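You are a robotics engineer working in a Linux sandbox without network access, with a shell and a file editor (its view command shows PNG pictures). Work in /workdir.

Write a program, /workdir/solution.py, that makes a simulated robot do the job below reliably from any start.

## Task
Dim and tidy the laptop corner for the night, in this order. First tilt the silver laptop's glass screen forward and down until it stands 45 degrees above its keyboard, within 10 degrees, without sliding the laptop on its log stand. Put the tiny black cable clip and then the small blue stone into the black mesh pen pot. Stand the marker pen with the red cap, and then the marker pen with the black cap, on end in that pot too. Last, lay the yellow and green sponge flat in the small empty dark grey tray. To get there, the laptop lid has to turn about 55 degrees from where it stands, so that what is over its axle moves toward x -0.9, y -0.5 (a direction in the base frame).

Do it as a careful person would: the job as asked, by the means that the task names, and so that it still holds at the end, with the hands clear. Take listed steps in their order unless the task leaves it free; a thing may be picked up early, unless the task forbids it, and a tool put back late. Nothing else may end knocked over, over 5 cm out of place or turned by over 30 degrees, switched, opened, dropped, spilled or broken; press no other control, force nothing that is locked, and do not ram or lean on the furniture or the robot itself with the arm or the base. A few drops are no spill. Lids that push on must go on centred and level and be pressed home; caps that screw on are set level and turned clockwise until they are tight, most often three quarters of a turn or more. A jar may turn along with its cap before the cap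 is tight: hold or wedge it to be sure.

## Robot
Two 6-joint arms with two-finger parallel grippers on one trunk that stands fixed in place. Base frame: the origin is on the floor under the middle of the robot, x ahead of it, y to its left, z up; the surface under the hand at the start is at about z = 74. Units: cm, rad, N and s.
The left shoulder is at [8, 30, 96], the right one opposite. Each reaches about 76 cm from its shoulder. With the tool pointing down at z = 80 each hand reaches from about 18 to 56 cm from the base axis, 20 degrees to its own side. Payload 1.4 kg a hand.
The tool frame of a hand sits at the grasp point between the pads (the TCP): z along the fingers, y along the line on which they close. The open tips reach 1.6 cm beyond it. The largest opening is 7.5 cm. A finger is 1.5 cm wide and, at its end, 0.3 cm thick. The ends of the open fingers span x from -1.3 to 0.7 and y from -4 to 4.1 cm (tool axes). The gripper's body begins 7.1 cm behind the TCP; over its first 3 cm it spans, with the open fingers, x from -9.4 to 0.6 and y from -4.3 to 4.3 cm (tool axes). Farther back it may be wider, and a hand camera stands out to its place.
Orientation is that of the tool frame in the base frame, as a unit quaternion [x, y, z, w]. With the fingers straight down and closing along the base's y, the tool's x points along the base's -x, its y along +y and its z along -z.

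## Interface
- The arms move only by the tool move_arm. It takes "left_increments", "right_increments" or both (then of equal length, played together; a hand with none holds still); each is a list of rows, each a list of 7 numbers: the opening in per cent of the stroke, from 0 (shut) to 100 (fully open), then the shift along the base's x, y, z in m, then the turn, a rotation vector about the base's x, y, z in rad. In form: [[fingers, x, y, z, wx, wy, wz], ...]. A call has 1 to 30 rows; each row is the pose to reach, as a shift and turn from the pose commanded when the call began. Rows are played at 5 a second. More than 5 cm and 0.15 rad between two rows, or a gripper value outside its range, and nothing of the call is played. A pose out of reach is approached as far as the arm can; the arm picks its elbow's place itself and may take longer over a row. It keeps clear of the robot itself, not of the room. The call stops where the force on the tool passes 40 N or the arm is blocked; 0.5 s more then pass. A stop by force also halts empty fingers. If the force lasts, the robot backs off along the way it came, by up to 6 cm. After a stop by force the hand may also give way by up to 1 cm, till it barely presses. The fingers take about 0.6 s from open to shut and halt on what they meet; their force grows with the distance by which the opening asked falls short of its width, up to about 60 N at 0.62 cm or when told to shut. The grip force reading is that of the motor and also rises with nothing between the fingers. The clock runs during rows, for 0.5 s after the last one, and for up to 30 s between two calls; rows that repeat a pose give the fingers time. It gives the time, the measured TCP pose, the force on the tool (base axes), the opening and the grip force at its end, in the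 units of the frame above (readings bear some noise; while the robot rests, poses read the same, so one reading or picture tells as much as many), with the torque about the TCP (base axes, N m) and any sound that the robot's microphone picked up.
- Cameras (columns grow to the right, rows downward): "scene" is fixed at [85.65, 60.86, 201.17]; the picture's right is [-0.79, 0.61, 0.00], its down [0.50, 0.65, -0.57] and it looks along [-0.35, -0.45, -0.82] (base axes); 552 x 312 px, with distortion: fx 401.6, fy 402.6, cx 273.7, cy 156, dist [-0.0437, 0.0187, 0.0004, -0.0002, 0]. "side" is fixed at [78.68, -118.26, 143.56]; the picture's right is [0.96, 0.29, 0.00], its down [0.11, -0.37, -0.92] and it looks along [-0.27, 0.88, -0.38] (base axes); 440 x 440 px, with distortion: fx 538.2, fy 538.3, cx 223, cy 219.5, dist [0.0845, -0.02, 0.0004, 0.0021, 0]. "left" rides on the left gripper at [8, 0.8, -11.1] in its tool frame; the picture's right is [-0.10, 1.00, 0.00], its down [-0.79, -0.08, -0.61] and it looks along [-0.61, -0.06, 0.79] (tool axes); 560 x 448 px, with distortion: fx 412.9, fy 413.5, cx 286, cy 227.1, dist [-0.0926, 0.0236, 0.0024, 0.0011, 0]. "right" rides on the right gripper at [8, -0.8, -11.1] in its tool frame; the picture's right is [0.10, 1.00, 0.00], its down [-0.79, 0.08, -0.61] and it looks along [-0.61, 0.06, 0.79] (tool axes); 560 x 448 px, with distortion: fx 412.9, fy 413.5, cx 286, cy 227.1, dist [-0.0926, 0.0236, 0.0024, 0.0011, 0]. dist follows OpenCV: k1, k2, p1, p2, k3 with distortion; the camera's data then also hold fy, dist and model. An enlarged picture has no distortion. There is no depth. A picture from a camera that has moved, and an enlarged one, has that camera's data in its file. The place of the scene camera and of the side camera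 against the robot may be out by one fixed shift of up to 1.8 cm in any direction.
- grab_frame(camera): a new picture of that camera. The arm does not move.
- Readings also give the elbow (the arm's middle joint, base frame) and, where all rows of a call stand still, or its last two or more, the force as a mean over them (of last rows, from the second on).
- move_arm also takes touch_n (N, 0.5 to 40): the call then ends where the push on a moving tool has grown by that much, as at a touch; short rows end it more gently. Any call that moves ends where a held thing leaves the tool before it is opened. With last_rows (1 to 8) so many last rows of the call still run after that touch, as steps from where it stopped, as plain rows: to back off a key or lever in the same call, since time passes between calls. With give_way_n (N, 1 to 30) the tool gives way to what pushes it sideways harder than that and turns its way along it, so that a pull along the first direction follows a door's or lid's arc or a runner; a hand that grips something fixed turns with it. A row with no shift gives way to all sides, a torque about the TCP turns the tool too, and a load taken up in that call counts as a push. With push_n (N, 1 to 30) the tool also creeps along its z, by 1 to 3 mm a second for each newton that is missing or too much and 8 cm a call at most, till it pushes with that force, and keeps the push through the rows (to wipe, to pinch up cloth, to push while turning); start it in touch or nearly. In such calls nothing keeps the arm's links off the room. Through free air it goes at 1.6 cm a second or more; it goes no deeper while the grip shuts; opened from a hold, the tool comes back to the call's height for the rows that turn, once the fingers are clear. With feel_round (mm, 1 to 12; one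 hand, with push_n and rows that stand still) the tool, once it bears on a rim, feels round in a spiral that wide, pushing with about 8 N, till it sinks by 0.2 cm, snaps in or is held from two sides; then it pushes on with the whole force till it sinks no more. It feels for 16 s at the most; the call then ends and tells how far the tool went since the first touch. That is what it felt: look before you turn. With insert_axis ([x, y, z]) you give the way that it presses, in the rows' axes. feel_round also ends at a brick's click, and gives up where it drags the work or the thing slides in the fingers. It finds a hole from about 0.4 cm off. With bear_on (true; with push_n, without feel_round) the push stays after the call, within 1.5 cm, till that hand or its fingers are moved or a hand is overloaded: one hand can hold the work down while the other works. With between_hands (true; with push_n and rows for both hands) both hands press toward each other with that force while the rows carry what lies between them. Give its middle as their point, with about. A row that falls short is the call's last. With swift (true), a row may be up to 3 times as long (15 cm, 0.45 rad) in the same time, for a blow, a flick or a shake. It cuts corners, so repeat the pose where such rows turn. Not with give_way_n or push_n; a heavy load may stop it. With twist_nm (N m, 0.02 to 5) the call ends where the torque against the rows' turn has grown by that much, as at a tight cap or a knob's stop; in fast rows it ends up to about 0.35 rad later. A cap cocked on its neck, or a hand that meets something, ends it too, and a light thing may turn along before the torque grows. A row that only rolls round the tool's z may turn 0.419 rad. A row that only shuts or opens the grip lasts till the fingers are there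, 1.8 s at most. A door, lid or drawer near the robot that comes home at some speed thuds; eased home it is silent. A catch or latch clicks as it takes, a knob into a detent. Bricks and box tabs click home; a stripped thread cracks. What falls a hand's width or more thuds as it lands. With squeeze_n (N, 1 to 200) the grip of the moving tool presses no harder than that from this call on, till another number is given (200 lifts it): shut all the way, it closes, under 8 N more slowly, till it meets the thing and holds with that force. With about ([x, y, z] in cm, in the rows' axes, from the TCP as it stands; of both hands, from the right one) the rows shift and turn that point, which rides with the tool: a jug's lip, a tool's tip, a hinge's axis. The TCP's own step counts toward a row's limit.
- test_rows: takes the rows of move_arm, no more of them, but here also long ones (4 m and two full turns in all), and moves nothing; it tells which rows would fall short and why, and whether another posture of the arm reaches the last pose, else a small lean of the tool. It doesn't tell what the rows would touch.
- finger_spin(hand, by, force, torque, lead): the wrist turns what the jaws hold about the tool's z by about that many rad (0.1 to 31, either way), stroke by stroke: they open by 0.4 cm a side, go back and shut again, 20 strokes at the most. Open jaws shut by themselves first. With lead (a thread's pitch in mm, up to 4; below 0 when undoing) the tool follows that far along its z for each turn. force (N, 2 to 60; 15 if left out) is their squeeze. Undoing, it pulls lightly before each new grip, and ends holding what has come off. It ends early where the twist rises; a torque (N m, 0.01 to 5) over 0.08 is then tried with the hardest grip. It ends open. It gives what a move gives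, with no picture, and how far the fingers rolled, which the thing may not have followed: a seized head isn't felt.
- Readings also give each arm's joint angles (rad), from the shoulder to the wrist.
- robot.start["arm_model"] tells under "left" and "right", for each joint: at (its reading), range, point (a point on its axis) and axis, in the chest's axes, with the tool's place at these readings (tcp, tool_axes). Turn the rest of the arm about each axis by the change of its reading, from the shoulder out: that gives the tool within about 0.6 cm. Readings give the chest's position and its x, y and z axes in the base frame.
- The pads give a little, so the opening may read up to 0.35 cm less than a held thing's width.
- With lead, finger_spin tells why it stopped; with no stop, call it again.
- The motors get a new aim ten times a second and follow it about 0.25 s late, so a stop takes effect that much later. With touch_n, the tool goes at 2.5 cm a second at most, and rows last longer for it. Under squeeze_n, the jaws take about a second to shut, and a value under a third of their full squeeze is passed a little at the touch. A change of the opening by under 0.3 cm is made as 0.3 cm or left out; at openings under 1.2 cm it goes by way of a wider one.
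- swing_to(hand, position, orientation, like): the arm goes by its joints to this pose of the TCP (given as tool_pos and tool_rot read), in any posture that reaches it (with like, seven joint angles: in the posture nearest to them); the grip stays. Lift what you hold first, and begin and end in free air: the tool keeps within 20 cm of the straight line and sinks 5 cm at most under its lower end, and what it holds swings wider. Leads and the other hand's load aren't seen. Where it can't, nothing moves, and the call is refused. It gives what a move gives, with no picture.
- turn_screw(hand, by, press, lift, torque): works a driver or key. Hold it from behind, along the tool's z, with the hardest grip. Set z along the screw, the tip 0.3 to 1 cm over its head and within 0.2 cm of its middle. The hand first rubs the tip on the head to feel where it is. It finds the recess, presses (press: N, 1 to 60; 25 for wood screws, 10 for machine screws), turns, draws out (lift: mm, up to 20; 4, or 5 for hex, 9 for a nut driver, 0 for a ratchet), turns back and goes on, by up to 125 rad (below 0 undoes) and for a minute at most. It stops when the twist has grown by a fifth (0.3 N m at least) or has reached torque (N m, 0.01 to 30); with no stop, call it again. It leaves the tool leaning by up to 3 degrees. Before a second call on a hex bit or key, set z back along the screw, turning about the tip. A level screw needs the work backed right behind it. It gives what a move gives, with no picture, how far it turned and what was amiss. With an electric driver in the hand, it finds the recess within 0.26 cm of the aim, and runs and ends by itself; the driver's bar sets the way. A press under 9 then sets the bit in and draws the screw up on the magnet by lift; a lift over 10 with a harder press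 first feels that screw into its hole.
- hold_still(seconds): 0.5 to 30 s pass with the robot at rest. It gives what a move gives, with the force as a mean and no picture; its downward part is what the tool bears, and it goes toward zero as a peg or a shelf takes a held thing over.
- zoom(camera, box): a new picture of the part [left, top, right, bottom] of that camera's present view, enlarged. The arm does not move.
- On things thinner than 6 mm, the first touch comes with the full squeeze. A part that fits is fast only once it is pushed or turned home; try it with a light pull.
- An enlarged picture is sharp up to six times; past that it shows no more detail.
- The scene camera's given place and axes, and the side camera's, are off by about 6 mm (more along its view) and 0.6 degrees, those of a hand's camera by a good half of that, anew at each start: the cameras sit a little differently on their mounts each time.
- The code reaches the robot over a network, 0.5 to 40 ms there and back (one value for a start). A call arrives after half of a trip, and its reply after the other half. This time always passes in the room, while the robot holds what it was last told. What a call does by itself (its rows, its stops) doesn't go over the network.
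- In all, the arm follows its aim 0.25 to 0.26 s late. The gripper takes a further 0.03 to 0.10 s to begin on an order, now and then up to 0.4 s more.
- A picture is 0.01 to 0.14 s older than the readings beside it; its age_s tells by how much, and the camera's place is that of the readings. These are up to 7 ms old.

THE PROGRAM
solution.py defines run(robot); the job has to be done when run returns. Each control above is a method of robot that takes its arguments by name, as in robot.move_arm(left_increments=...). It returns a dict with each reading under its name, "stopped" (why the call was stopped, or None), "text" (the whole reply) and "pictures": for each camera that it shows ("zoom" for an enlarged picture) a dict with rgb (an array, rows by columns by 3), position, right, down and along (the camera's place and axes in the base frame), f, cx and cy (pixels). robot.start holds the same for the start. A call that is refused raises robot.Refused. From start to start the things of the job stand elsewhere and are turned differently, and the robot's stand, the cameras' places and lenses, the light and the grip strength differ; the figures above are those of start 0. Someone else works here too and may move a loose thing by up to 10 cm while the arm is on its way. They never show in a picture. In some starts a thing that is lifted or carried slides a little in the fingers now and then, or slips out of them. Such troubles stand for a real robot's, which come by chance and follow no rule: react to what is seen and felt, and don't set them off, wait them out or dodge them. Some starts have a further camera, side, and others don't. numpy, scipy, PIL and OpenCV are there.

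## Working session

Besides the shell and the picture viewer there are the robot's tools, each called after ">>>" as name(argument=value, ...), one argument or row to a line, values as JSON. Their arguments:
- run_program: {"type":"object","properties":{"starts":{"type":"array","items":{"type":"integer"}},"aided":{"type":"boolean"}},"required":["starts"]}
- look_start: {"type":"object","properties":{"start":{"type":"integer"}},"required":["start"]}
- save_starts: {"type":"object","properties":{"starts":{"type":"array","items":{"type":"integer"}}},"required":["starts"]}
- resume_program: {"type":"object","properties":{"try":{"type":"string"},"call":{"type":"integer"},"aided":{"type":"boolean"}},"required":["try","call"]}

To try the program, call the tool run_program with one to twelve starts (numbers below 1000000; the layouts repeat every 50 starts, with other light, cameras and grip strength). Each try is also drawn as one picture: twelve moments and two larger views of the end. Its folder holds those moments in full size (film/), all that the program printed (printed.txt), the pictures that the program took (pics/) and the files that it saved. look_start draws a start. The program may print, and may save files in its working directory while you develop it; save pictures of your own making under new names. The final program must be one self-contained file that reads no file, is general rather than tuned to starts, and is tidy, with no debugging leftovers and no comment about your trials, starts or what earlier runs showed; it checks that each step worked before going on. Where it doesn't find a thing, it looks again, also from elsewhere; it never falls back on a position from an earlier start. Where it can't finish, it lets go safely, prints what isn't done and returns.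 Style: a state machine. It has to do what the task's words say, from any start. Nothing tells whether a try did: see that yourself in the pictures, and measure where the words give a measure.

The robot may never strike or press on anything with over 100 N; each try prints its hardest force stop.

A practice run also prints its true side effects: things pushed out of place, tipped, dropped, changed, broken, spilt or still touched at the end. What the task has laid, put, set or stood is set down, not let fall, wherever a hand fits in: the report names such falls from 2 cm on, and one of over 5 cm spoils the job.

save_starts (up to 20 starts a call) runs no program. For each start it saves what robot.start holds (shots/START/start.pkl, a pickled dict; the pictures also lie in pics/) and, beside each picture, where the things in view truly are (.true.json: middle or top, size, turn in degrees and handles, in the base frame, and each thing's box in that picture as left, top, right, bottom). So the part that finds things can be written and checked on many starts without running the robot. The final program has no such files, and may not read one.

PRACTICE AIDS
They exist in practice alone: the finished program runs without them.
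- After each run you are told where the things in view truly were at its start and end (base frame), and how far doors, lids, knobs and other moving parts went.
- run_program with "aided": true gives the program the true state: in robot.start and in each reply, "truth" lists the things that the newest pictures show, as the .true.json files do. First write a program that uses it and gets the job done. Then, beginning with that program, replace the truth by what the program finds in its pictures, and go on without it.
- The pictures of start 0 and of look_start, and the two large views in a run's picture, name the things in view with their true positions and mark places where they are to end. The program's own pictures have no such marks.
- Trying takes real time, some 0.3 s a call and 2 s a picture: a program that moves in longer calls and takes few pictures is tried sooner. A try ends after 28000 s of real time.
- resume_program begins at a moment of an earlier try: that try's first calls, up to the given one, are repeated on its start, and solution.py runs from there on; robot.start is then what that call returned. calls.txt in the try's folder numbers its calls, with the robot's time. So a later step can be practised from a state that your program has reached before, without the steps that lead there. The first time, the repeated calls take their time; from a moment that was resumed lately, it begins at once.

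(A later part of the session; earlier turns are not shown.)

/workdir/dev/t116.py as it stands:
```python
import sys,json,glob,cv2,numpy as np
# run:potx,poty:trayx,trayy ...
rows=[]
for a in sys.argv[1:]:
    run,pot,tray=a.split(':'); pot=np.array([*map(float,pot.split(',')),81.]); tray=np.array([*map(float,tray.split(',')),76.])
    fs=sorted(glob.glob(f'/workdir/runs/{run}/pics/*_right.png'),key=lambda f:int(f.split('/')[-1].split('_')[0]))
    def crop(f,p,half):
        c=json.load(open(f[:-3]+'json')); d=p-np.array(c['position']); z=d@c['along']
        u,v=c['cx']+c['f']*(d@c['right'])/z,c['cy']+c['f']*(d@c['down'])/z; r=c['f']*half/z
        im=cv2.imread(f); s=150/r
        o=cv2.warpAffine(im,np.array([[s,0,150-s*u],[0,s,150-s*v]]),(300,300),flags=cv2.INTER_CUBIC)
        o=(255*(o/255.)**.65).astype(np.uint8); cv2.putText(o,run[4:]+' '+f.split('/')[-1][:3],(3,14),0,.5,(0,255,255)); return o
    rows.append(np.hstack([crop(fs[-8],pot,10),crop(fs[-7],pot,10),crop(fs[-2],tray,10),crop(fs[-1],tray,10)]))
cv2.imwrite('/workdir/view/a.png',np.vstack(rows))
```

>>> run_program(
  starts=[600,601,602,603,604],
)

```text
start 600: the program ran to its end; ended at 493 s after 185 calls; force stops 0; side effects: none; picture: runs/073_start600/film.png
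truly, at the start (base frame, cm): laptop lid middle [59.0, 22.9, 95.8], turned to 100.1 degrees (shut 0.0, open 125.0); cable clip middle [33.7, -32.7, 75.1], turned 128.0 degrees; pen pot middle [57.4, -14.1, 78.9], turned 97.0 degrees; blue stone middle [41.6, -8.6, 75.2], turned 84.0 degrees; marker pen middle [46.5, -32.9, 74.9], turned -79.0 degrees; pen pot top [57.4, -14.1, 74.4], turned 97.0 degrees; marker pen middle [48.6, -14.6, 74.9], turned 90.0 degrees; sponge middle [33.1, -13.3, 75.6]; parts tray top [55.6, -32.6, 74.3], turned -84.0 degrees; laptop control key middle [39.7, 27.0, 84.2], slid to -0.0 (shut 0.0, open 0.2); laptop caps key middle [43.5, 29.2, 84.2], slid to -0.0 (shut 0.0, open 0.2); laptop shift key middle [42.1, 27.1, 84.2], slid to -0.0 (shut 0.0, open 0.2); laptop function key middle [40.8, 25.1, 84.2], slid to -0.0 (shut 0.0, open 0.2); laptop tab key middle [45.3, 30.2, 84.2], slid to -0.0 (shut 0.0, open 0.2); laptop a key middle [44.6, 27.3, 84.2], slid to -0.0 (shut 0.0, open 0.2); laptop q key middle [46.4, 28.3, 84.2], slid to -0.0 (shut 0.0, open 0.2)
truly, at the end (base frame, cm): laptop lid middle [50.7, 18.1, 93.0], turned to 47.2 degrees (shut 0.0, open 125.0); cable clip middle [59.1, -12.1, 75.5], turned 150.0 degrees; pen pot middle [57.7, -14.3, 78.9], turned 101.0 degrees; blue stone middle [59.2, -14.4, 75.8], turned 151.0 degrees; marker pen middle [55.5, -14.3, 81.1], turned 14.0 degrees; pen pot top [57.7, -14.3, 74.4], turned 101.0 degrees; marker pen middle [57.9, -16.6, 81.2], turned 126.0 degrees; sponge middle [55.3, -32.9, 76.0]; parts tray top [55.6, -32.6, 74.3], turned -84.0 degrees; laptop shift key middle [42.1, 27.1, 84.2], slid to -0.0 (shut 0.0, open 0.2); computer mouse middle [41.5, -58.1, 76.1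], turned -92.0 degrees; computer mouse scroll wheel middle [44.2, -57.9, 76.7], turned to -0.0 degrees (shut 0.0, open 360.0); charging pad middle [51.2, -50.0, 74.5], turned -90.0 degrees; parts tray middle [55.6, -32.6, 74.8], turned -84.0 degrees; laptop space key middle [45.7, 16.6, 84.2], slid to -0.0 (shut 0.0, open 0.2); laptop middle [47.9, 14.5, 83.5], turned -60.0 degrees
truly, parts that move: laptop lid turns from 0 (shut) to 125 (open) degrees: 100.1 at the start, 47.2 to 100.1 on the way, 47.2 at the end; laptop control key slides from 0 (shut) to 2 (open) mm: -0 at the start, -0 to -0 on the way, -0 at the end; laptop caps key slides from 0 (shut) to 2 (open) mm: -0 at the start, -0 to -0 on the way, -0 at the end; laptop shift key slides from 0 (shut) to 2 (open) mm: -0 at the start, -0 to -0 on the way, -0 at the end; laptop function key slides from 0 (shut) to 2 (open) mm: -0 at the start, -0 to -0 on the way, -0 at the end; laptop tab key slides from 0 (shut) to 2 (open) mm: -0 at the start, -0 to -0 on the way, -0 at the end; laptop a key slides from 0 (shut) to 2 (open) mm: -0 at the start, -0 to -0 on the way, -0 at the end; laptop q key slides from 0 (shut) to 2 (open) mm: -0 at the start, -0 to -0 on the way, -0 at the end
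The screen stands at 47 degrees.
Done: tilt the laptop's screen to 45 degrees.
Done: put the cable clip into the pot.
Done: put the blue stone into the pot.
Done: stand the marker with the red cap in the pot.
Done: stand the marker with the black cap in the pot.
Done: lay the sponge in the tray.

start 601: the program ran to its end; ended at 500 s after 199 calls; force stops 0; side effects: none; picture: runs/073_start601/film.png
truly, at the start (base frame, cm): laptop lid middle [59.0, 22.9, 95.8], turned to 100.1 degrees (shut 0.0, open 125.0); cable clip middle [32.4, -33.3, 75.1], turned 166.0 degrees; pen pot middle [55.2, -15.9, 78.9], turned 16.0 degrees; blue stone middle [29.0, -19.5, 75.2], turned 29.0 degrees; marker pen middle [42.4, -33.8, 74.9], turned 54.0 degrees; pen pot top [55.2, -15.9, 74.4], turned 16.0 degrees; marker pen middle [46.0, -15.0, 74.9], turned -90.0 degrees; sponge middle [37.8, -14.9, 75.6]; parts tray top [56.6, -30.5, 74.3], turned -97.0 degrees; laptop control key middle [39.7, 27.0, 84.2], slid to -0.0 (shut 0.0, open 0.2); laptop shift key middle [42.1, 27.1, 84.2], slid to -0.0 (shut 0.0, open 0.2); laptop caps key middle [43.5, 29.2, 84.2], slid to -0.0 (shut 0.0, open 0.2); laptop function key middle [40.8, 25.1, 84.2], slid to -0.0 (shut 0.0, open 0.2); laptop a key middle [44.6, 27.3, 84.2], slid to -0.0 (shut 0.0, open 0.2); laptop tab key middle [45.3, 30.2, 84.2], slid to -0.0 (shut 0.0, open 0.2); laptop z key middle [43.8, 24.3, 84.2], slid to -0.0 (shut 0.0, open 0.2)
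truly, at the end (base frame, cm): laptop lid middle [50.1, 17.8, 92.3], turned to 42.5 degrees (shut 0.0, open 125.0); cable clip middle [56.8, -13.4, 75.5], turned -30.0 degrees; pen pot middle [55.5, -15.7, 78.9], turned 16.0 degrees; blue stone middle [53.7, -15.0, 75.8], turned 71.0 degrees; marker pen middle [57.2, -17.0, 81.1], turned -57.0 degrees; pen pot top [55.5, -15.7, 74.4], turned 16.0 degrees; marker pen middle [55.3, -17.3, 81.1], turned 19.0 degrees; sponge middle [56.1, -30.6, 76.0]; parts tray top [56.6, -30.5, 74.3], turned -97.0 degrees; laptop control key middle [39.7, 27.0, 84.2], slid to -0.0 (shut 0.0, open 0.2); laptop shift key middle [42.1, 27.1, 84.2], slid to -0.0 (shut 0.0, open 0.2); computer mouse middle [41.5, -58.1, 76.1], turned -92.0 degrees; computer mouse scroll wheel middle [44.2, -57.9, 76.7], turned to -0.0 degrees (shut 0.0, open 360.0); charging pad middle [51.2, -50.0, 74.5], turned -90.0 degrees; parts tray middle [56.6, -30.5, 74.8], turned -97.0 degrees; laptop space key middle [45.7, 16.6, 84.2], slid to -0.0 (shut 0.0, open 0.2)
truly, parts that move: laptop lid turns from 0 (shut) to 125 (open) degrees: 100.1 at the start, 42.5 to 100.1 on the way, 42.5 at the end; laptop control key slides from 0 (shut) to 2 (open) mm: -0 at the start, -0 to -0 on the way, -0 at the end; laptop shift key slides from 0 (shut) to 2 (open) mm: -0 at the start, -0 to -0 on the way, -0 at the end; laptop caps key slides from 0 (shut) to 2 (open) mm: -0 at the start, -0 to -0 on the way, -0 at the end; laptop function key slides from 0 (shut) to 2 (open) mm: -0 at the start, -0 to -0 on the way, -0 at the end; laptop a key slides from 0 (shut) to 2 (open) mm: -0 at the start, -0 to -0 on the way, -0 at the end; laptop tab key slides from 0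 (shut) to 2 (open) mm: -0 at the start, -0 to -0 on the way, -0 at the end; laptop z key slides from 0 (shut) to 2 (open) mm: -0 at the start, -0 to -0 on the way, -0 at the end
The screen stands at 43 degrees.
Done: tilt the laptop's screen to 45 degrees.
Done: put the cable clip into the pot.
Done: put the blue stone into the pot.
Done: stand the marker with the red cap in the pot.
Setback in GRASP: stopped in row 8 (right hand): the held thing left the tool; the commanded pose is now the measured one
Done: stand the marker with the black cap in the pot.
Done: lay the sponge in the tray.

start 602: the program ran to its end; ended at 625 s after 244 calls; force stops 0; side effects: none; picture: runs/073_start602/film.png
truly, at the start (base frame, cm): laptop lid middle [59.0, 32.9, 95.8], turned to 100.1 degrees (shut 0.0, open 125.0); cable clip middle [37.0, -15.1, 75.1], turned 9.0 degrees; pen pot middle [53.3, -4.5, 78.9], turned -93.0 degrees; blue stone middle [30.6, 1.4, 75.2], turned 147.0 degrees; marker pen middle [43.9, -23.6, 74.9], turned 147.0 degrees; pen pot top [53.3, -4.5, 74.4], turned -93.0 degrees; marker pen middle [42.8, -5.2, 74.9], turned -113.0 degrees; sponge middle [32.4, -7.5, 75.6]; parts tray top [56.0, -17.0, 74.3], turned -90.0 degrees; laptop control key middle [39.7, 37.0, 84.2], slid to -0.0 (shut 0.0, open 0.2); laptop caps key middle [43.5, 39.2, 84.2], slid to -0.0 (shut 0.0, open 0.2); laptop shift key middle [42.1, 37.1, 84.2], slid to -0.0 (shut 0.0, open 0.2); laptop function key middle [40.8, 35.1, 84.2], slid to -0.0 (shut 0.0, open 0.2); laptop a key middle [44.6, 37.3, 84.2], slid to -0.0 (shut 0.0, open 0.2); charging pad middle [51.2, -40.0, 74.5], turned -90.0 degrees; computer mouse scroll wheel middle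 [44.2, -47.9, 76.7], turned to -0.0 degrees (shut 0.0, open 360.0)
truly, at the end (base frame, cm): laptop lid middle [50.2, 27.9, 92.5], turned to 43.9 degrees (shut 0.0, open 125.0); cable clip middle [55.5, -3.6, 75.5], turned 158.0 degrees; pen pot middle [53.3, -3.9, 78.9], turned -92.0 degrees; blue stone middle [51.3, -3.7, 75.8], turned 87.0 degrees; marker pen middle [53.3, -1.5, 81.1], turned -84.0 degrees; pen pot top [53.3, -3.9, 74.4], turned -92.0 degrees; marker pen middle [54.1, -5.3, 81.1], turned -180.0 degrees; sponge middle [56.0, -17.1, 76.0]; parts tray top [56.0, -17.0, 74.3], turned -90.0 degrees; laptop shift key middle [42.1, 37.1, 84.2], slid to -0.0 (shut 0.0, open 0.2); computer mouse middle [41.5, -48.1, 76.1], turned -92.0 degrees; computer mouse scroll wheel middle [44.2, -47.9, 76.7], turned to -0.0 degrees (shut 0.0, open 360.0); laptop space key middle [45.7, 26.6, 84.2], slid to -0.0 (shut 0.0, open 0.2); charging pad middle [51.2, -40.0, 74.5], turned -90.0 degrees; laptop middle [47.9, 24.5, 83.5], turned -60.0 degrees; laptop n key middle [49.3, 24.8, 84.2], slid to -0.0 (shut 0.0, open 0.2)
truly, parts that move: laptop lid turns from 0 (shut) to 125 (open) degrees: 100.1 at the start, 43.9 to 100.1 on the way, 43.9 at the end; laptop control key slides from 0 (shut) to 2 (open) mm: -0 at the start, -0 to -0 on the way, -0 at the end; laptop caps key slides from 0 (shut) to 2 (open) mm: -0 at the start, -0 to -0 on the way, -0 at the end; laptop shift key slides from 0 (shut) to 2 (open) mm: -0 at the start, -0 to -0 on the way, -0 at the end; laptop function key slides from 0 (shut) to 2 (open) mm: -0 at the start, -0 to -0 on the way, -0 at the end; laptop a key slides from 0 (shut) to 2 (open) mm: -0 at the start, -0 to -0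 on the way, -0 at the end; computer mouse scroll wheel turns from 0 (shut) to 360 (open) degrees: -0 at the start, -0 to -0 on the way, -0 at the end; laptop alt key slides from 0 (shut) to 2 (open) mm: -0 at the start, -0 to -0 on the way, -0 at the end
The screen stands at 44 degrees.
Done: tilt the laptop's screen to 45 degrees.
Done: put the cable clip into the pot.
Done: put the blue stone into the pot.
Done: stand the marker with the red cap in the pot.
Setback in GRASP: stopped in row 8 (right hand): the held thing left the tool; the commanded pose is now the measured one
Done: stand the marker with the black cap in the pot.
Done: lay the sponge in the tray.

start 603: the program ran to its end; ended at 571 s after 229 calls; force stops 0; side effects: none; picture: runs/073_start603/film.png
truly, at the start (base frame, cm): laptop lid middle [59.0, 22.9, 95.8], turned to 100.1 degrees (shut 0.0, open 125.0); cable clip middle [31.6, -26.6, 75.1], turned -110.0 degrees; pen pot middle [55.1, -14.0, 78.9], turned 82.0 degrees; blue stone middle [28.3, -17.2, 75.2], turned 176.0 degrees; marker pen middle [41.8, -37.0, 74.9], turned 63.0 degrees; pen pot top [55.1, -14.0, 74.4], turned 82.0 degrees; marker pen middle [38.9, -8.4, 74.9], turned -4.0 degrees; sponge middle [37.0, -16.9, 75.6]; parts tray top [56.0, -27.0, 74.3], turned -90.0 degrees; laptop control key middle [39.7, 27.0, 84.2], slid to -0.0 (shut 0.0, open 0.2); laptop shift key middle [42.1, 27.1, 84.2], slid to -0.0 (shut 0.0, open 0.2); laptop caps key middle [43.5, 29.2, 84.2], slid to -0.0 (shut 0.0, open 0.2); laptop function key middle [40.8, 25.1, 84.2], slid to -0.0 (shut 0.0, open 0.2); laptop tab key middle [45.3, 30.2, 84.2], slid to -0.0 (shut 0.0, open 0.2); laptop a key middle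 [44.6, 27.3, 84.2], slid to -0.0 (shut 0.0, open 0.2); laptop q key middle [46.4, 28.3, 84.2], slid to -0.0 (shut 0.0, open 0.2)
truly, at the end (base frame, cm): laptop lid middle [50.5, 18.0, 92.8], turned to 45.9 degrees (shut 0.0, open 125.0); cable clip middle [53.3, -12.7, 75.5], turned 22.0 degrees; pen pot middle [55.2, -14.0, 78.9], turned 82.0 degrees; blue stone middle [56.7, -12.4, 75.6], turned -180.0 degrees; marker pen middle [54.7, -16.1, 81.2], turned 89.0 degrees; pen pot top [55.2, -14.0, 74.4], turned 82.0 degrees; marker pen middle [57.7, -14.2, 81.2], turned -135.0 degrees; sponge middle [55.4, -27.4, 76.0]; parts tray top [56.0, -27.0, 74.3], turned -90.0 degrees; computer mouse middle [41.5, -58.1, 76.1], turned -92.0 degrees; computer mouse scroll wheel middle [44.2, -57.9, 76.7], turned to -0.0 degrees (shut 0.0, open 360.0); charging pad middle [51.2, -50.0, 74.5], turned -90.0 degrees; parts tray middle [56.0, -27.0, 74.8], turned -90.0 degrees; laptop space key middle [45.7, 16.6, 84.2], slid to -0.0 (shut 0.0, open 0.2); laptop middle [47.9, 14.5, 83.5], turned -60.0 degrees; laptop y key middle [51.9, 18.8, 84.2], slid to -0.0 (shut 0.0, open 0.2)
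truly, parts that move: laptop lid turns from 0 (shut) to 125 (open) degrees: 100.1 at the start, 45.9 to 100.1 on the way, 45.9 at the end; laptop control key slides from 0 (shut) to 2 (open) mm: -0 at the start, -0 to -0 on the way, -0 at the end; laptop shift key slides from 0 (shut) to 2 (open) mm: -0 at the start, -0 to -0 on the way, -0 at the end; laptop caps key slides from 0 (shut) to 2 (open) mm: -0 at the start, -0 to -0 on the way, -0 at the end; laptop function key slides from 0 (shut) to 2 (open) mm: -0 at the start, -0 to -0 on the way, -0 at the end; laptop tab key slides from 0 (shut) to 2 (open) mm: -0 at the start, -0 to -0 on the way, -0 at the end; laptop a key slides from 0 (shut) to 2 (open) mm: -0 at the start, -0 to -0 on the way, -0 at the end; laptop q key slides from 0 (shut) to 2 (open) mm: -0 at the start, -0 to -0 on the way, -0 at the end
The screen stands at 46 degrees.
Done: tilt the laptop's screen to 45 degrees.
Done: put the cable clip into the pot.
Done: put the blue stone into the pot.
Done: stand the marker with the red cap in the pot.
Setback in AIM: stopped in row 8 (right hand): the held thing left the tool; the commanded pose is now the measured one
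Done: stand the marker with the black cap in the pot.
Done: lay the sponge in the tray.

start 604: the program ran to its end; ended at 455 s after 181 calls; force stops 0; side effects: none; picture: runs/073_start604/film.png
truly, at the start (base frame, cm): laptop lid middle [59.0, 27.9, 95.8], turned to 100.1 degrees (shut 0.0, open 125.0); cable clip middle [34.2, -19.5, 75.1], turned -96.0 degrees; pen pot middle [55.4, -9.0, 78.9], turned 78.0 degrees; blue stone middle [42.9, -8.3, 75.2], turned 22.0 degrees; marker pen middle [35.6, -30.4, 74.9], turned 143.0 degrees; pen pot top [55.4, -9.0, 74.4], turned 78.0 degrees; marker pen middle [47.6, -15.3, 74.9], turned 88.0 degrees; sponge middle [31.6, -10.1, 75.6]; parts tray top [56.0, -22.0, 74.3], turned -90.0 degrees; laptop function key middle [40.8, 30.1, 84.2], slid to -0.0 (shut 0.0, open 0.2); laptop control key middle [39.7, 32.0, 84.2], slid to -0.0 (shut 0.0, open 0.2); laptop alt key middle [41.9, 28.2, 84.2], slid to -0.0 (shut 0.0, open 0.2); laptop shift key middle [42.1, 32.1, 84.2], slid to -0.0 (shut 0.0, open 0.2); laptop z key middle [43.8, 29.3, 84.2], slid to -0.0 (shut 0.0, open 0.2); laptop a key middle [44.6, 32.3, 84.2], slid to -0.0 (shut 0.0, open 0.2); laptop caps key middle [43.5, 34.2, 84.2], slid to -0.0 (shut 0.0, open 0.2)
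truly, at the end (base frame, cm): laptop lid middle [50.3, 22.9, 92.6], turned to 44.3 degrees (shut 0.0, open 125.0); cable clip middle [56.6, -9.6, 75.5], turned 55.0 degrees; pen pot middle [54.6, -8.5, 78.9], turned 80.0 degrees; blue stone middle [53.2, -7.4, 75.8], turned -2.0 degrees; marker pen middle [56.2, -6.6, 81.2], turned -117.0 degrees; pen pot top [54.6, -8.5, 74.4], turned 80.0 degrees; marker pen middle [53.5, -10.5, 81.2], turned 65.0 degrees; sponge middle [55.5, -22.0, 76.0]; parts tray top [56.0, -22.0, 74.3], turned -90.0 degrees; laptop control key middle [39.7, 32.0, 84.2], slid to -0.0 (shut 0.0, open 0.2); laptop shift key middle [42.1, 32.1, 84.2], slid to -0.0 (shut 0.0, open 0.2); laptop function key middle [40.8, 30.1, 84.2], slid to -0.0 (shut 0.0, open 0.2); laptop alt key middle [41.9, 28.2, 84.2], slid to -0.0 (shut 0.0, open 0.2); computer mouse middle [41.5, -53.1, 76.1], turned -92.0 degrees; computer mouse scroll wheel middle [44.2, -52.9, 76.7], turned to -0.0 degrees (shut 0.0, open 360.0); charging pad middle [51.2, -45.0, 74.5], turned -90.0 degrees
truly, parts that move: laptop lid turns from 0 (shut) to 125 (open) degrees: 100.1 at the start, 44.3 to 100.1 on the way, 44.3 at the end; laptop function key slides from 0 (shut) to 2 (open) mm: -0 at the start, -0 to -0 on the way, -0 at the end; laptop control key slides from 0 (shut) to 2 (open) mm: -0 at the start, -0 to -0 on the way, -0 at the end; laptop alt key slides from 0 (shut) to 2 (open) mm: -0 at the start, -0 to -0 on the way, -0 at the end; laptop shift key slides from 0 (shut) to 2 (open) mm: -0 at the start, -0 to -0 on the way, -0 at the end; laptop z key slides from 0 (shut) to 2 (open) mm: -0 at the start, -0 to -0 on the way, -0 at the end; laptop a key slides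 from 0 (shut) to 2 (open) mm: -0 at the start, -0 to -0 on the way, -0 at the end; laptop caps key slides from 0 (shut) to 2 (open) mm: -0 at the start, -0 to -0 on the way, -0 at the end
The screen stands at 45 degrees.
Done: tilt the laptop's screen to 45 degrees.
Done: put the cable clip into the pot.
Done: put the blue stone into the pot.
Done: stand the marker with the red cap in the pot.
Done: stand the marker with the black cap in the pot.
Done: lay the sponge in the tray.
```

```bash
cd /workdir; for r in runs/04[4-9]_* runs/05[0156]_* runs/06[0-47-9]_* runs/07[23]_*; do n=${r##*start}; s=$(cat $r/trace.txt $r/printed.txt 2>/dev/null | grep -o "Setback in [A-Z_]*: stopped[^;]*left the tool" | head -1 | awk '{print $3}'); echo "$((n%50)) $n ${s:--}"; done | sort -n -k1,1 -k2,2 | awk '{a[$1]=a[$1]" "$2":"$3; if($3!="-")b[$1]=1; t++; if($3!="-")c++} END{for(k in a) if(b[k]) print k,a[k]; print c,"of",t}' | sort -n; cd dev; python3 t116.py 073_start600:57.7,-14.3:55.6,-32.6 073_start601:55.5,-15.7:56.6,-30.5 073_start602:53.3,-3.9:56,-17 073_start603:55.2,-14:56,-27 073_start604:54.6,-8.5:56,-22
```

```text
1  101:- 301:- 601:GRASP:
2  202:- 402:- 602:GRASP:
3  203:AIM: 403:GRASP: 603:AIM:
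6  206:AIM: 406:-
12 of 105
15  215:- 265:AIM: 415:-
18  68:- 518:GRASP:
24  224:GRASP: 274:- 524:-
27  77:- 327:GRASP:
38  88:- 438:GRASP:
49  49:- 449:GRASP:
```

View /workdir/view/a.png

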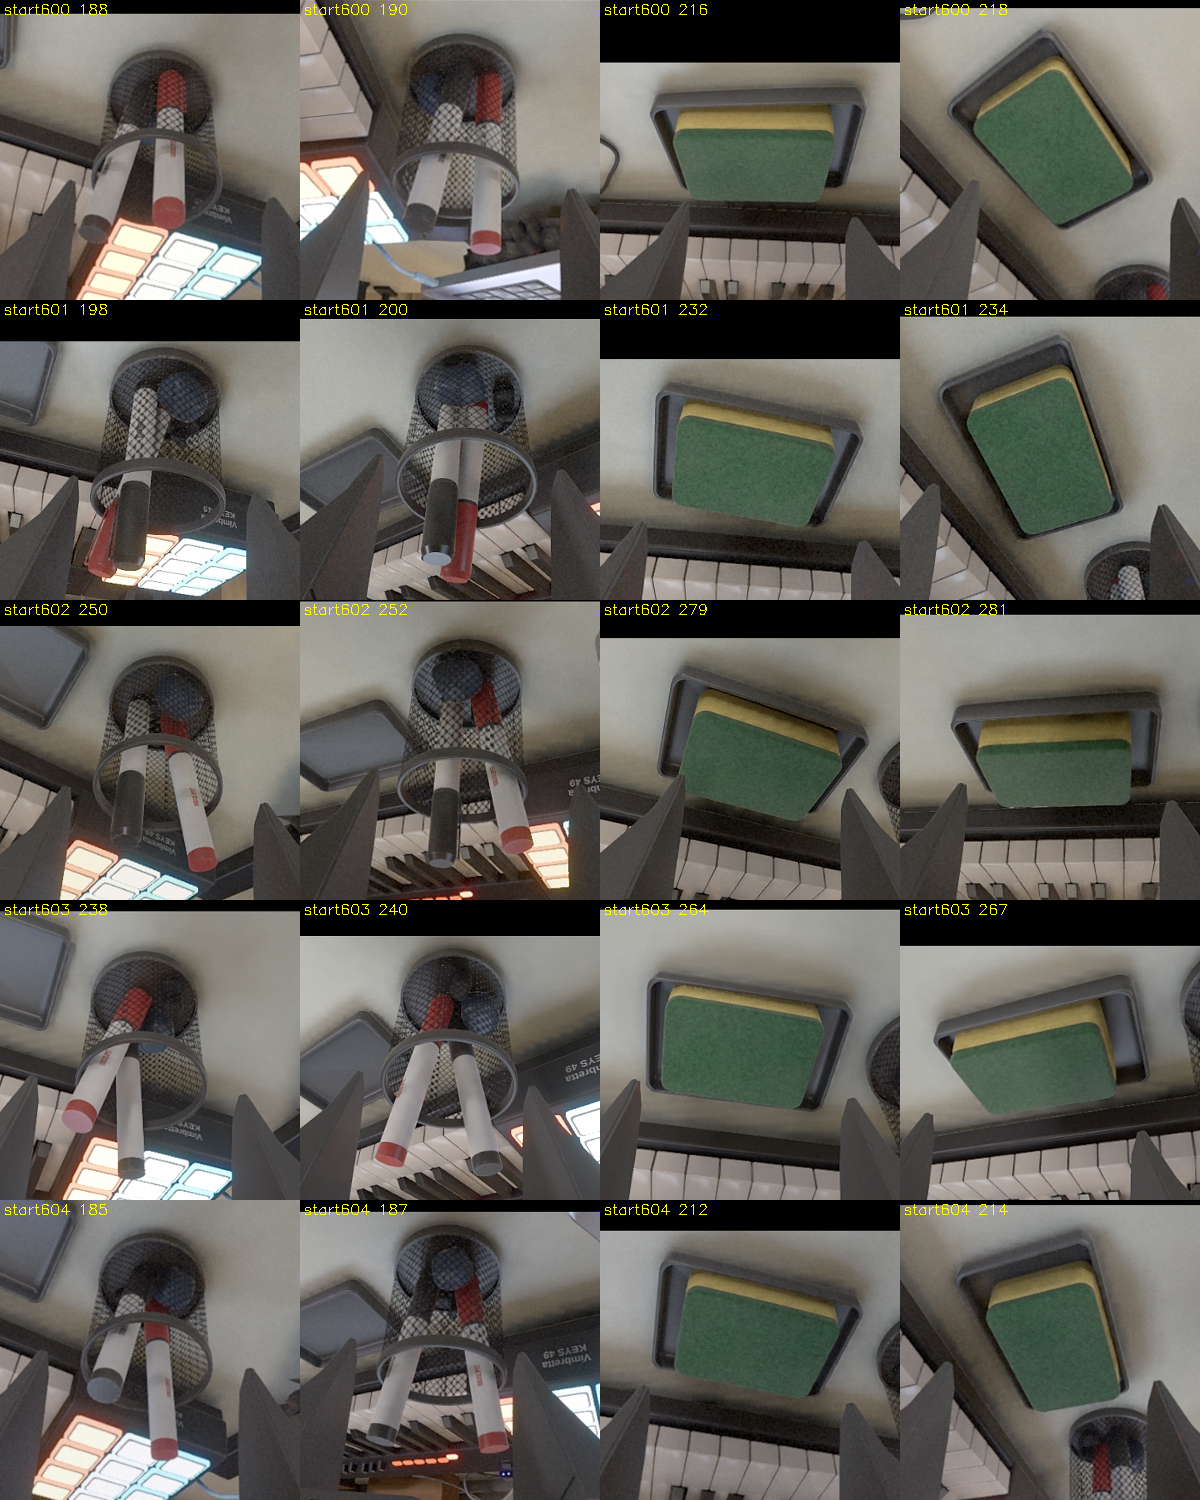

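```bash
cd /workdir; cmp solution.py dev/solution_final3.py && echo same; wc -l solution.py; grep -n "open(\|pickle\|truth\|\.save(\|imwrite" solution.py | head
```

```text
same
2329 solution.py
```

>>> run_program(
  starts=[605,606,607,608,609],
)

```text
start 605: the program ran to its end; ended at 487 s after 193 calls; force stops 0; side effects: none; picture: runs/074_start605/film.png
truly, at the start (base frame, cm): laptop lid middle [59.0, 27.9, 95.8], turned to 100.1 degrees (shut 0.0, open 125.0); cable clip middle [28.3, -19.7, 75.1], turned 159.0 degrees; pen pot middle [57.0, -7.0, 78.9], turned -90.0 degrees; blue stone middle [40.1, -2.8, 75.2], turned 6.0 degrees; marker pen middle [40.3, -27.2, 74.9], turned -60.0 degrees; pen pot top [57.0, -7.0, 74.4], turned -90.0 degrees; marker pen middle [46.0, -10.0, 74.9], turned -90.0 degrees; sponge middle [37.1, -13.8, 75.6]; parts tray top [54.5, -27.8, 74.3], turned 5.0 degrees; laptop function key middle [40.8, 30.1, 84.2], slid to -0.0 (shut 0.0, open 0.2); laptop control key middle [39.7, 32.0, 84.2], slid to -0.0 (shut 0.0, open 0.2); laptop alt key middle [41.9, 28.2, 84.2], slid to -0.0 (shut 0.0, open 0.2); laptop shift key middle [42.1, 32.1, 84.2], slid to -0.0 (shut 0.0, open 0.2); laptop z key middle [43.8, 29.3, 84.2], slid to -0.0 (shut 0.0, open 0.2); laptop a key middle [44.6, 32.3, 84.2], slid to -0.0 (shut 0.0, open 0.2); laptop caps key middle [43.5, 34.2, 84.2], slid to -0.0 (shut 0.0, open 0.2)
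truly, at the end (base frame, cm): laptop lid middle [50.8, 23.2, 93.2], turned to 48.7 degrees (shut 0.0, open 125.0); cable clip middle [54.2, -5.9, 75.2], turned 168.0 degrees; pen pot middle [55.8, -6.5, 78.9], turned -85.0 degrees; blue stone middle [55.9, -4.9, 75.8], turned -49.0 degrees; marker pen middle [58.2, -6.9, 81.2], turned 19.0 degrees; pen pot top [55.8, -6.5, 74.4], turned -85.0 degrees; marker pen middle [55.6, -8.1, 81.1], turned 51.0 degrees; sponge middle [54.1, -27.8, 76.0]; parts tray top [54.5, -27.8, 74.3], turned 5.0 degrees; laptop shift key middle [42.1, 32.1, 84.2], slid to -0.0 (shut 0.0, open 0.2); computer mouse middle [41.5, -53.1, 76.1], turned -92.0 degrees; computer mouse scroll wheel middle [44.2, -52.9, 76.7], turned to -0.0 degrees (shut 0.0, open 360.0); charging pad middle [51.2, -45.0, 74.5], turned -90.0 degrees; parts tray middle [54.5, -27.8, 74.8], turned 5.0 degrees; laptop space key middle [45.7, 21.6, 84.2], slid to -0.0 (shut 0.0, open 0.2); laptop b key middle [48.2, 21.7, 84.2], slid to -0.0 (shut 0.0, open 0.2)
truly, parts that move: laptop lid turns from 0 (shut) to 125 (open) degrees: 100.1 at the start, 48.7 to 100.1 on the way, 48.7 at the end; laptop function key slides from 0 (shut) to 2 (open) mm: -0 at the start, -0 to -0 on the way, -0 at the end; laptop control key slides from 0 (shut) to 2 (open) mm: -0 at the start, -0 to -0 on the way, -0 at the end; laptop alt key slides from 0 (shut) to 2 (open) mm: -0 at the start, -0 to -0 on the way, -0 at the end; laptop shift key slides from 0 (shut) to 2 (open) mm: -0 at the start, -0 to -0 on the way, -0 at the end; laptop z key slides from 0 (shut) to 2 (open) mm: -0 at the start, -0 to -0 on the way, -0 at the end; laptop a key slides from 0 (shut) to 2 (open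) mm: -0 at the start, -0 to -0 on the way, -0 at the end; laptop caps key slides from 0 (shut) to 2 (open) mm: -0 at the start, -0 to -0 on the way, -0 at the end
The screen stands at 49 degrees.
Done: tilt the laptop's screen to 45 degrees.
Done: put the cable clip into the pot.
Done: put the blue stone into the pot.
Done: stand the marker with the red cap in the pot.
Done: stand the marker with the black cap in the pot.
Done: lay the sponge in the tray.

start 606: the program ran to its end; ended at 451 s after 177 calls; force stops 0; side effects: none; picture: runs/074_start606/film.png
truly, at the start (base frame, cm): laptop lid middle [59.0, 22.9, 95.8], turned to 100.1 degrees (shut 0.0, open 125.0); cable clip middle [42.5, -15.6, 75.1], turned -179.0 degrees; pen pot middle [55.1, -15.3, 78.9], turned 17.0 degrees; blue stone middle [33.4, -8.0, 75.2], turned 12.0 degrees; marker pen middle [42.6, -31.7, 74.9], turned -98.0 degrees; pen pot top [55.1, -15.3, 74.4], turned 17.0 degrees; marker pen middle [46.0, -15.0, 74.9], turned -90.0 degrees; sponge middle [32.6, -27.4, 75.6]; parts tray top [53.8, -32.5, 74.3], turned 133.0 degrees; laptop control key middle [39.7, 27.0, 84.2], slid to -0.0 (shut 0.0, open 0.2); laptop shift key middle [42.1, 27.1, 84.2], slid to -0.0 (shut 0.0, open 0.2); laptop caps key middle [43.5, 29.2, 84.2], slid to -0.0 (shut 0.0, open 0.2); laptop function key middle [40.8, 25.1, 84.2], slid to -0.0 (shut 0.0, open 0.2); laptop a key middle [44.6, 27.3, 84.2], slid to -0.0 (shut 0.0, open 0.2); laptop tab key middle [45.3, 30.2, 84.2], slid to -0.0 (shut 0.0, open 0.2); laptop z key middle [43.8, 24.3, 84.2], slid to -0.0 (shut 0.0, open 0.2)
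truly, at the end (base frame, cm): laptop lid middle [50.4, 18.0, 92.7], turned to 45.3 degrees (shut 0.0, open 125.0); cable clip middle [56.4, -16.3, 75.5], turned 37.0 degrees; pen pot middle [54.6, -15.3, 78.9], turned 20.0 degrees; blue stone middle [53.2, -16.3, 75.8], turned 43.0 degrees; marker pen middle [56.2, -13.6, 81.2], turned 49.0 degrees; pen pot top [54.6, -15.3, 74.4], turned 20.0 degrees; marker pen middle [53.7, -13.2, 81.1], turned 21.0 degrees; sponge middle [53.6, -32.7, 76.0]; parts tray top [53.8, -32.5, 74.3], turned 132.0 degrees; computer mouse middle [41.5, -58.1, 76.1], turned -92.0 degrees; computer mouse scroll wheel middle [44.2, -57.9, 76.7], turned to -0.0 degrees (shut 0.0, open 360.0); parts tray middle [53.8, -32.5, 74.8], turned 132.0 degrees; charging pad middle [51.2, -50.0, 74.5], turned -90.0 degrees; laptop space key middle [45.7, 16.6, 84.2], slid to -0.0 (shut 0.0, open 0.2); laptop middle [47.9, 14.5, 83.5], turned -60.0 degrees; midi keyboard tenor d key middle [67.6, -35.8, 79.4], turned to -0.0 degrees (shut 0.0, open 3.0)
truly, parts that move: laptop lid turns from 0 (shut) to 125 (open) degrees: 100.1 at the start, 45.3 to 100.1 on the way, 45.3 at the end; laptop control key slides from 0 (shut) to 2 (open) mm: -0 at the start, -0 to -0 on the way, -0 at the end; laptop shift key slides from 0 (shut) to 2 (open) mm: -0 at the start, -0 to -0 on the way, -0 at the end; laptop caps key slides from 0 (shut) to 2 (open) mm: -0 at the start, -0 to -0 on the way, -0 at the end; laptop function key slides from 0 (shut) to 2 (open) mm: -0 at the start, -0 to -0 on the way, -0 at the end; laptop a key slides from 0 (shut) to 2 (open) mm: -0 at the start, -0 to -0 on the way, -0 at the end; laptop tab key slides from 0 (shut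) to 2 (open) mm: -0 at the start, -0 to -0 on the way, -0 at the end; laptop z key slides from 0 (shut) to 2 (open) mm: -0 at the start, -0 to -0 on the way, -0 at the end
The screen stands at 46 degrees.
Done: tilt the laptop's screen to 45 degrees.
Done: put the cable clip into the pot.
Done: put the blue stone into the pot.
Done: stand the marker with the red cap in the pot.
Done: stand the marker with the black cap in the pot.
Done: lay the sponge in the tray.

start 607: the program ran to its end; ended at 458 s after 177 calls; force stops 0; side effects: none; picture: runs/074_start607/film.png
truly, at the start (base frame, cm): laptop lid middle [59.0, 27.9, 95.8], turned to 100.1 degrees (shut 0.0, open 125.0); cable clip middle [37.5, -21.6, 75.1], turned -23.0 degrees; pen pot middle [56.2, -16.1, 78.9], turned 55.0 degrees; blue stone middle [32.2, -4.9, 75.2], turned 150.0 degrees; marker pen middle [31.5, -30.2, 74.9], turned -137.0 degrees; pen pot top [56.2, -16.1, 74.4], turned 55.0 degrees; marker pen middle [43.9, -8.2, 74.9], turned 90.0 degrees; sponge middle [35.6, -12.8, 75.6]; parts tray top [51.0, -30.4, 74.3], turned 101.0 degrees; laptop function key middle [40.8, 30.1, 84.2], slid to -0.0 (shut 0.0, open 0.2); laptop control key middle [39.7, 32.0, 84.2], slid to -0.0 (shut 0.0, open 0.2); laptop alt key middle [41.9, 28.2, 84.2], slid to -0.0 (shut 0.0, open 0.2); laptop shift key middle [42.1, 32.1, 84.2], slid to -0.0 (shut 0.0, open 0.2); laptop z key middle [43.8, 29.3, 84.2], slid to -0.0 (shut 0.0, open 0.2); laptop a key middle [44.6, 32.3, 84.2], slid to -0.0 (shut 0.0, open 0.2); laptop x key middle [44.9, 27.4, 84.2], slid to -0.0 (shut 0.0, open 0.2)
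truly, at the end (base frame, cm): laptop lid middle [50.6, 23.1, 92.9], turned to 46.8 degrees (shut 0.0, open 125.0); cable clip middle [56.2, -17.7, 75.5], turned 101.0 degrees; pen pot middle [57.7, -15.9, 78.9], turned 57.0 degrees; blue stone middle [58.0, -13.9, 75.6], turned -4.0 degrees; marker pen middle [58.3, -17.7, 81.2], turned 101.0 degrees; pen pot top [57.7, -15.9, 74.4], turned 57.0 degrees; marker pen middle [59.8, -15.5, 81.1], turned -31.0 degrees; sponge middle [50.6, -30.2, 76.0]; parts tray top [51.0, -30.4, 74.3], turned 100.0 degrees; laptop shift key middle [42.1, 32.1, 84.2], slid to -0.0 (shut 0.0, open 0.2); computer mouse middle [41.5, -53.1, 76.1], turned -92.0 degrees; computer mouse scroll wheel middle [44.2, -52.9, 76.7], turned to -0.0 degrees (shut 0.0, open 360.0); parts tray middle [51.0, -30.4, 74.8], turned 100.0 degrees; charging pad middle [51.2, -45.0, 74.5], turned -90.0 degrees; laptop space key middle [45.7, 21.6, 84.2], slid to -0.0 (shut 0.0, open 0.2); laptop middle [47.9, 19.5, 83.5], turned -60.0 degrees
truly, parts that move: laptop lid turns from 0 (shut) to 125 (open) degrees: 100.1 at the start, 46.8 to 100.1 on the way, 46.8 at the end; laptop function key slides from 0 (shut) to 2 (open) mm: -0 at the start, -0 to -0 on the way, -0 at the end; laptop control key slides from 0 (shut) to 2 (open) mm: -0 at the start, -0 to -0 on the way, -0 at the end; laptop alt key slides from 0 (shut) to 2 (open) mm: -0 at the start, -0 to -0 on the way, -0 at the end; laptop shift key slides from 0 (shut) to 2 (open) mm: -0 at the start, -0 to -0 on the way, -0 at the end; laptop z key slides from 0 (shut) to 2 (open) mm: -0 at the start, -0 to -0 on the way, -0 at the end; laptop a key slides from 0 (shut) to 2 (open) mm: -0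 at the start, -0 to -0 on the way, -0 at the end; laptop x key slides from 0 (shut) to 2 (open) mm: -0 at the start, -0 to -0 on the way, -0 at the end
The screen stands at 47 degrees.
Done: tilt the laptop's screen to 45 degrees.
Done: put the cable clip into the pot.
Done: put the blue stone into the pot.
Done: stand the marker with the red cap in the pot.
Done: stand the marker with the black cap in the pot.
Done: lay the sponge in the tray.

start 608: the program ran to its end; ended at 497 s after 201 calls; force stops 0; side effects: none; picture: runs/074_start608/film.png
truly, at the start (base frame, cm): laptop lid middle [59.2, 33.0, 95.8], turned to 101.1 degrees (shut 0.0, open 125.0); cable clip middle [33.1, -19.3, 75.1], turned -40.0 degrees; pen pot middle [57.0, -2.0, 78.9], turned -90.0 degrees; blue stone middle [27.9, -1.0, 75.2], turned 149.0 degrees; marker pen middle [41.0, -20.1, 74.9], turned -71.0 degrees; pen pot top [57.0, -2.0, 74.4], turned -90.0 degrees; marker pen middle [47.5, -4.2, 74.9], turned -83.0 degrees; sponge middle [36.6, -8.0, 75.6]; parts tray top [53.5, -24.5, 74.3], turned 179.0 degrees; laptop control key middle [39.7, 37.0, 84.2], slid to -0.0 (shut 0.0, open 0.2); laptop shift key middle [42.1, 37.1, 84.2], slid to -0.0 (shut 0.0, open 0.2); laptop function key middle [40.8, 35.1, 84.2], slid to -0.0 (shut 0.0, open 0.2); parts tray middle [53.5, -24.5, 74.8], turned 179.0 degrees; charging pad middle [51.2, -40.0, 74.5], turned -90.0 degrees; laptop z key middle [43.8, 34.3, 84.2], slid to -0.0 (shut 0.0, open 0.2); laptop alt key middle [41.9, 33.2, 84.2], slid to -0.0 (shut 0.0, open 0.2)
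truly, at the end (base frame, cm): laptop lid middle [50.5, 28.0, 92.8], turned to 45.8 degrees (shut 0.0, open 125.0); cable clip middle [55.6, -3.1, 75.2], turned -4.0 degrees; pen pot middle [57.4, -2.0, 78.9], turned -90.0 degrees; blue stone middle [58.4, -3.2, 75.8], turned -68.0 degrees; marker pen middle [58.5, -0.1, 81.2], turned 46.0 degrees; pen pot top [57.4, -2.0, 74.4], turned -90.0 degrees; marker pen middle [55.8, -0.8, 81.1], turned 29.0 degrees; sponge middle [52.8, -24.6, 76.0]; parts tray top [53.6, -24.5, 74.3], turned 179.0 degrees; computer mouse middle [41.5, -48.1, 76.1], turned -92.0 degrees; computer mouse scroll wheel middle [44.2, -47.9, 76.7], turned to -0.0 degrees (shut 0.0, open 360.0); laptop space key middle [45.7, 26.6, 84.2], slid to -0.0 (shut 0.0, open 0.2); charging pad middle [51.2, -40.0, 74.5], turned -90.0 degrees; laptop middle [47.8, 24.5, 83.5], turned -60.0 degrees; laptop n key middle [49.2, 24.8, 84.2], slid to -0.0 (shut 0.0, open 0.2); log laptop stand middle [47.1, 24.9, 78.4], turned -60.0 degrees
truly, parts that move: laptop lid turns from 0 (shut) to 125 (open) degrees: 101.1 at the start, 45.8 to 101.2 on the way, 45.8 at the end; laptop control key slides from 0 (shut) to 2 (open) mm: -0 at the start, -0 to -0 on the way, -0 at the end; laptop shift key slides from 0 (shut) to 2 (open) mm: -0 at the start, -0 to -0 on the way, -0 at the end; laptop function key slides from 0 (shut) to 2 (open) mm: -0 at the start, -0 to -0 on the way, -0 at the end; laptop z key slides from 0 (shut) to 2 (open) mm: -0 at the start, -0 to -0 on the way, -0 at the end; laptop alt key slides from 0 (shut) to 2 (open) mm: -0 at the start, -0 to -0 on the way, -0 at the end; computer mouse scroll wheel turns from 0 (shut) to 360 (open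) degrees: -0 at the start, -0 to -0 on the way, -0 at the end; laptop x key slides from 0 (shut) to 2 (open) mm: -0 at the start, -0 to -0 on the way, -0 at the end
The screen stands at 46 degrees.
Done: tilt the laptop's screen to 45 degrees.
Done: put the cable clip into the pot.
Done: put the blue stone into the pot.
Setback in GRASP: stopped in row 8 (right hand): the held thing left the tool; the commanded pose is now the measured one
Done: stand the marker with the red cap in the pot.
Done: stand the marker with the black cap in the pot.
Done: lay the sponge in the tray.

start 609: the program ran to its end; ended at 643 s after 255 calls; force stops 0; side effects: none; picture: runs/074_start609/film.png
truly, at the start (base frame, cm): laptop lid middle [59.0, 27.9, 95.8], turned to 100.1 degrees (shut 0.0, open 125.0); cable clip middle [29.6, -34.2, 75.1], turned 74.0 degrees; pen pot middle [57.0, -7.0, 78.9], turned -90.0 degrees; blue stone middle [31.1, -3.5, 75.2], turned 146.0 degrees; marker pen middle [32.8, -28.1, 74.9], turned 171.0 degrees; marker pen middle [44.9, -6.3, 74.9], turned 12.0 degrees; sponge middle [39.9, -16.6, 75.6]; parts tray top [54.0, -27.7, 74.3], turned -84.0 degrees; laptop function key middle [40.8, 30.1, 84.2], slid to -0.0 (shut 0.0, open 0.2); laptop control key middle [39.7, 32.0, 84.2], slid to -0.0 (shut 0.0, open 0.2); laptop alt key middle [41.9, 28.2, 84.2], slid to -0.0 (shut 0.0, open 0.2); laptop shift key middle [42.1, 32.1, 84.2], slid to -0.0 (shut 0.0, open 0.2); laptop z key middle [43.8, 29.3, 84.2], slid to -0.0 (shut 0.0, open 0.2); laptop a key middle [44.6, 32.3, 84.2], slid to -0.0 (shut 0.0, open 0.2); laptop x key middle [44.9, 27.4, 84.2], slid to -0.0 (shut 0.0, open 0.2); laptop caps key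 middle [43.5, 34.2, 84.2], slid to -0.0 (shut 0.0, open 0.2)
truly, at the end (base frame, cm): laptop lid middle [50.7, 23.1, 93.0], turned to 47.6 degrees (shut 0.0, open 125.0); cable clip middle [54.6, -7.8, 75.5], turned -112.0 degrees; pen pot middle [56.5, -6.5, 78.9], turned -86.0 degrees; blue stone middle [55.3, -5.3, 76.1], turned 154.0 degrees; marker pen middle [58.2, -6.0, 81.1], turned 20.0 degrees; pen pot top [56.5, -6.5, 74.4], turned -86.0 degrees; marker pen middle [56.6, -8.6, 81.1], turned 33.0 degrees; sponge middle [53.6, -27.7, 76.0]; parts tray top [54.0, -27.7, 74.3], turned -84.0 degrees; laptop shift key middle [42.1, 32.1, 84.2], slid to -0.0 (shut 0.0, open 0.2); computer mouse middle [41.5, -53.1, 76.1], turned -92.0 degrees; computer mouse scroll wheel middle [44.2, -52.9, 76.7], turned to -0.0 degrees (shut 0.0, open 360.0); laptop d key middle [46.7, 28.5, 84.2], slid to -0.0 (shut 0.0, open 0.2); laptop e key middle [48.6, 29.5, 84.2], slid to -0.0 (shut 0.0, open 0.2); charging pad middle [51.2, -45.0, 74.5], turned -90.0 degrees; laptop r key middle [49.7, 27.6, 84.2], slid to -0.0 (shut 0.0, open 0.2)
truly, parts that move: laptop lid turns from 0 (shut) to 125 (open) degrees: 100.1 at the start, 47.6 to 100.1 on the way, 47.6 at the end; laptop function key slides from 0 (shut) to 2 (open) mm: -0 at the start, -0 to -0 on the way, -0 at the end; laptop control key slides from 0 (shut) to 2 (open) mm: -0 at the start, -0 to -0 on the way, -0 at the end; laptop alt key slides from 0 (shut) to 2 (open) mm: -0 at the start, -0 to -0 on the way, -0 at the end; laptop shift key slides from 0 (shut) to 2 (open) mm: -0 at the start, -0 to -0 on the way, -0 at the end; laptop z key slides from 0 (shut) to 2 (open) mm: -0 at the start, -0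 to -0 on the way, -0 at the end; laptop a key slides from 0 (shut) to 2 (open) mm: -0 at the start, -0 to -0 on the way, -0 at the end; laptop x key slides from 0 (shut) to 2 (open) mm: -0 at the start, -0 to -0 on the way, -0 at the end
The screen stands at 48 degrees.
Done: tilt the laptop's screen to 45 degrees.
Setback in GRASP: the fingers missed the cable clip
Setback in APPROACH: the cable clip is not where it was
Done: put the cable clip into the pot.
Done: put the blue stone into the pot.
Done: stand the marker with the red cap in the pot.
Setback in GRASP: the marker with the black cap is not where it was
Setback in GRASP: the marker with the black cap is not where it was
Setback in GRASP: the marker with the black cap is not where it was
Done: stand the marker with the black cap in the pot.
Done: lay the sponge in the tray.
```

```bash
cd /workdir/dev; python3 t116.py 074_start605:55.8,-6.5:54.5,-27.8 074_start606:54.6,-15.3:53.8,-32.5 074_start607:57.7,-15.9:51.0,-30.4 074_start608:57.4,-2.0:53.6,-24.5 074_start609:56.5,-6.5:54.0,-27.7; cat ../runs/074_start609/printed.txt; ls ../runs/074_start609/film
```

```text
The screen stands at 48 degrees.
Done: tilt the laptop's screen to 45 degrees.
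Setback in GRASP: the fingers missed the cable clip
Setback in APPROACH: the cable clip is not where it was
Done: put the cable clip into the pot.
Done: put the blue stone into the pot.
Done: stand the marker with the red cap in the pot.
Setback in GRASP: the marker with the black cap is not where it was
Setback in GRASP: the marker with the black cap is not where it was
Setback in GRASP: the marker with the black cap is not where it was
Done: stand the marker with the black cap in the pot.
Done: lay the sponge in the tray.
00_0s.png
01_27s.png
02_70s.png
03_95s.png
04_128s.png
05_170s.png
06_215s.png
07_273s.png
08_348s.png
09_408s.png
10_522s.png
11_643s.png
```

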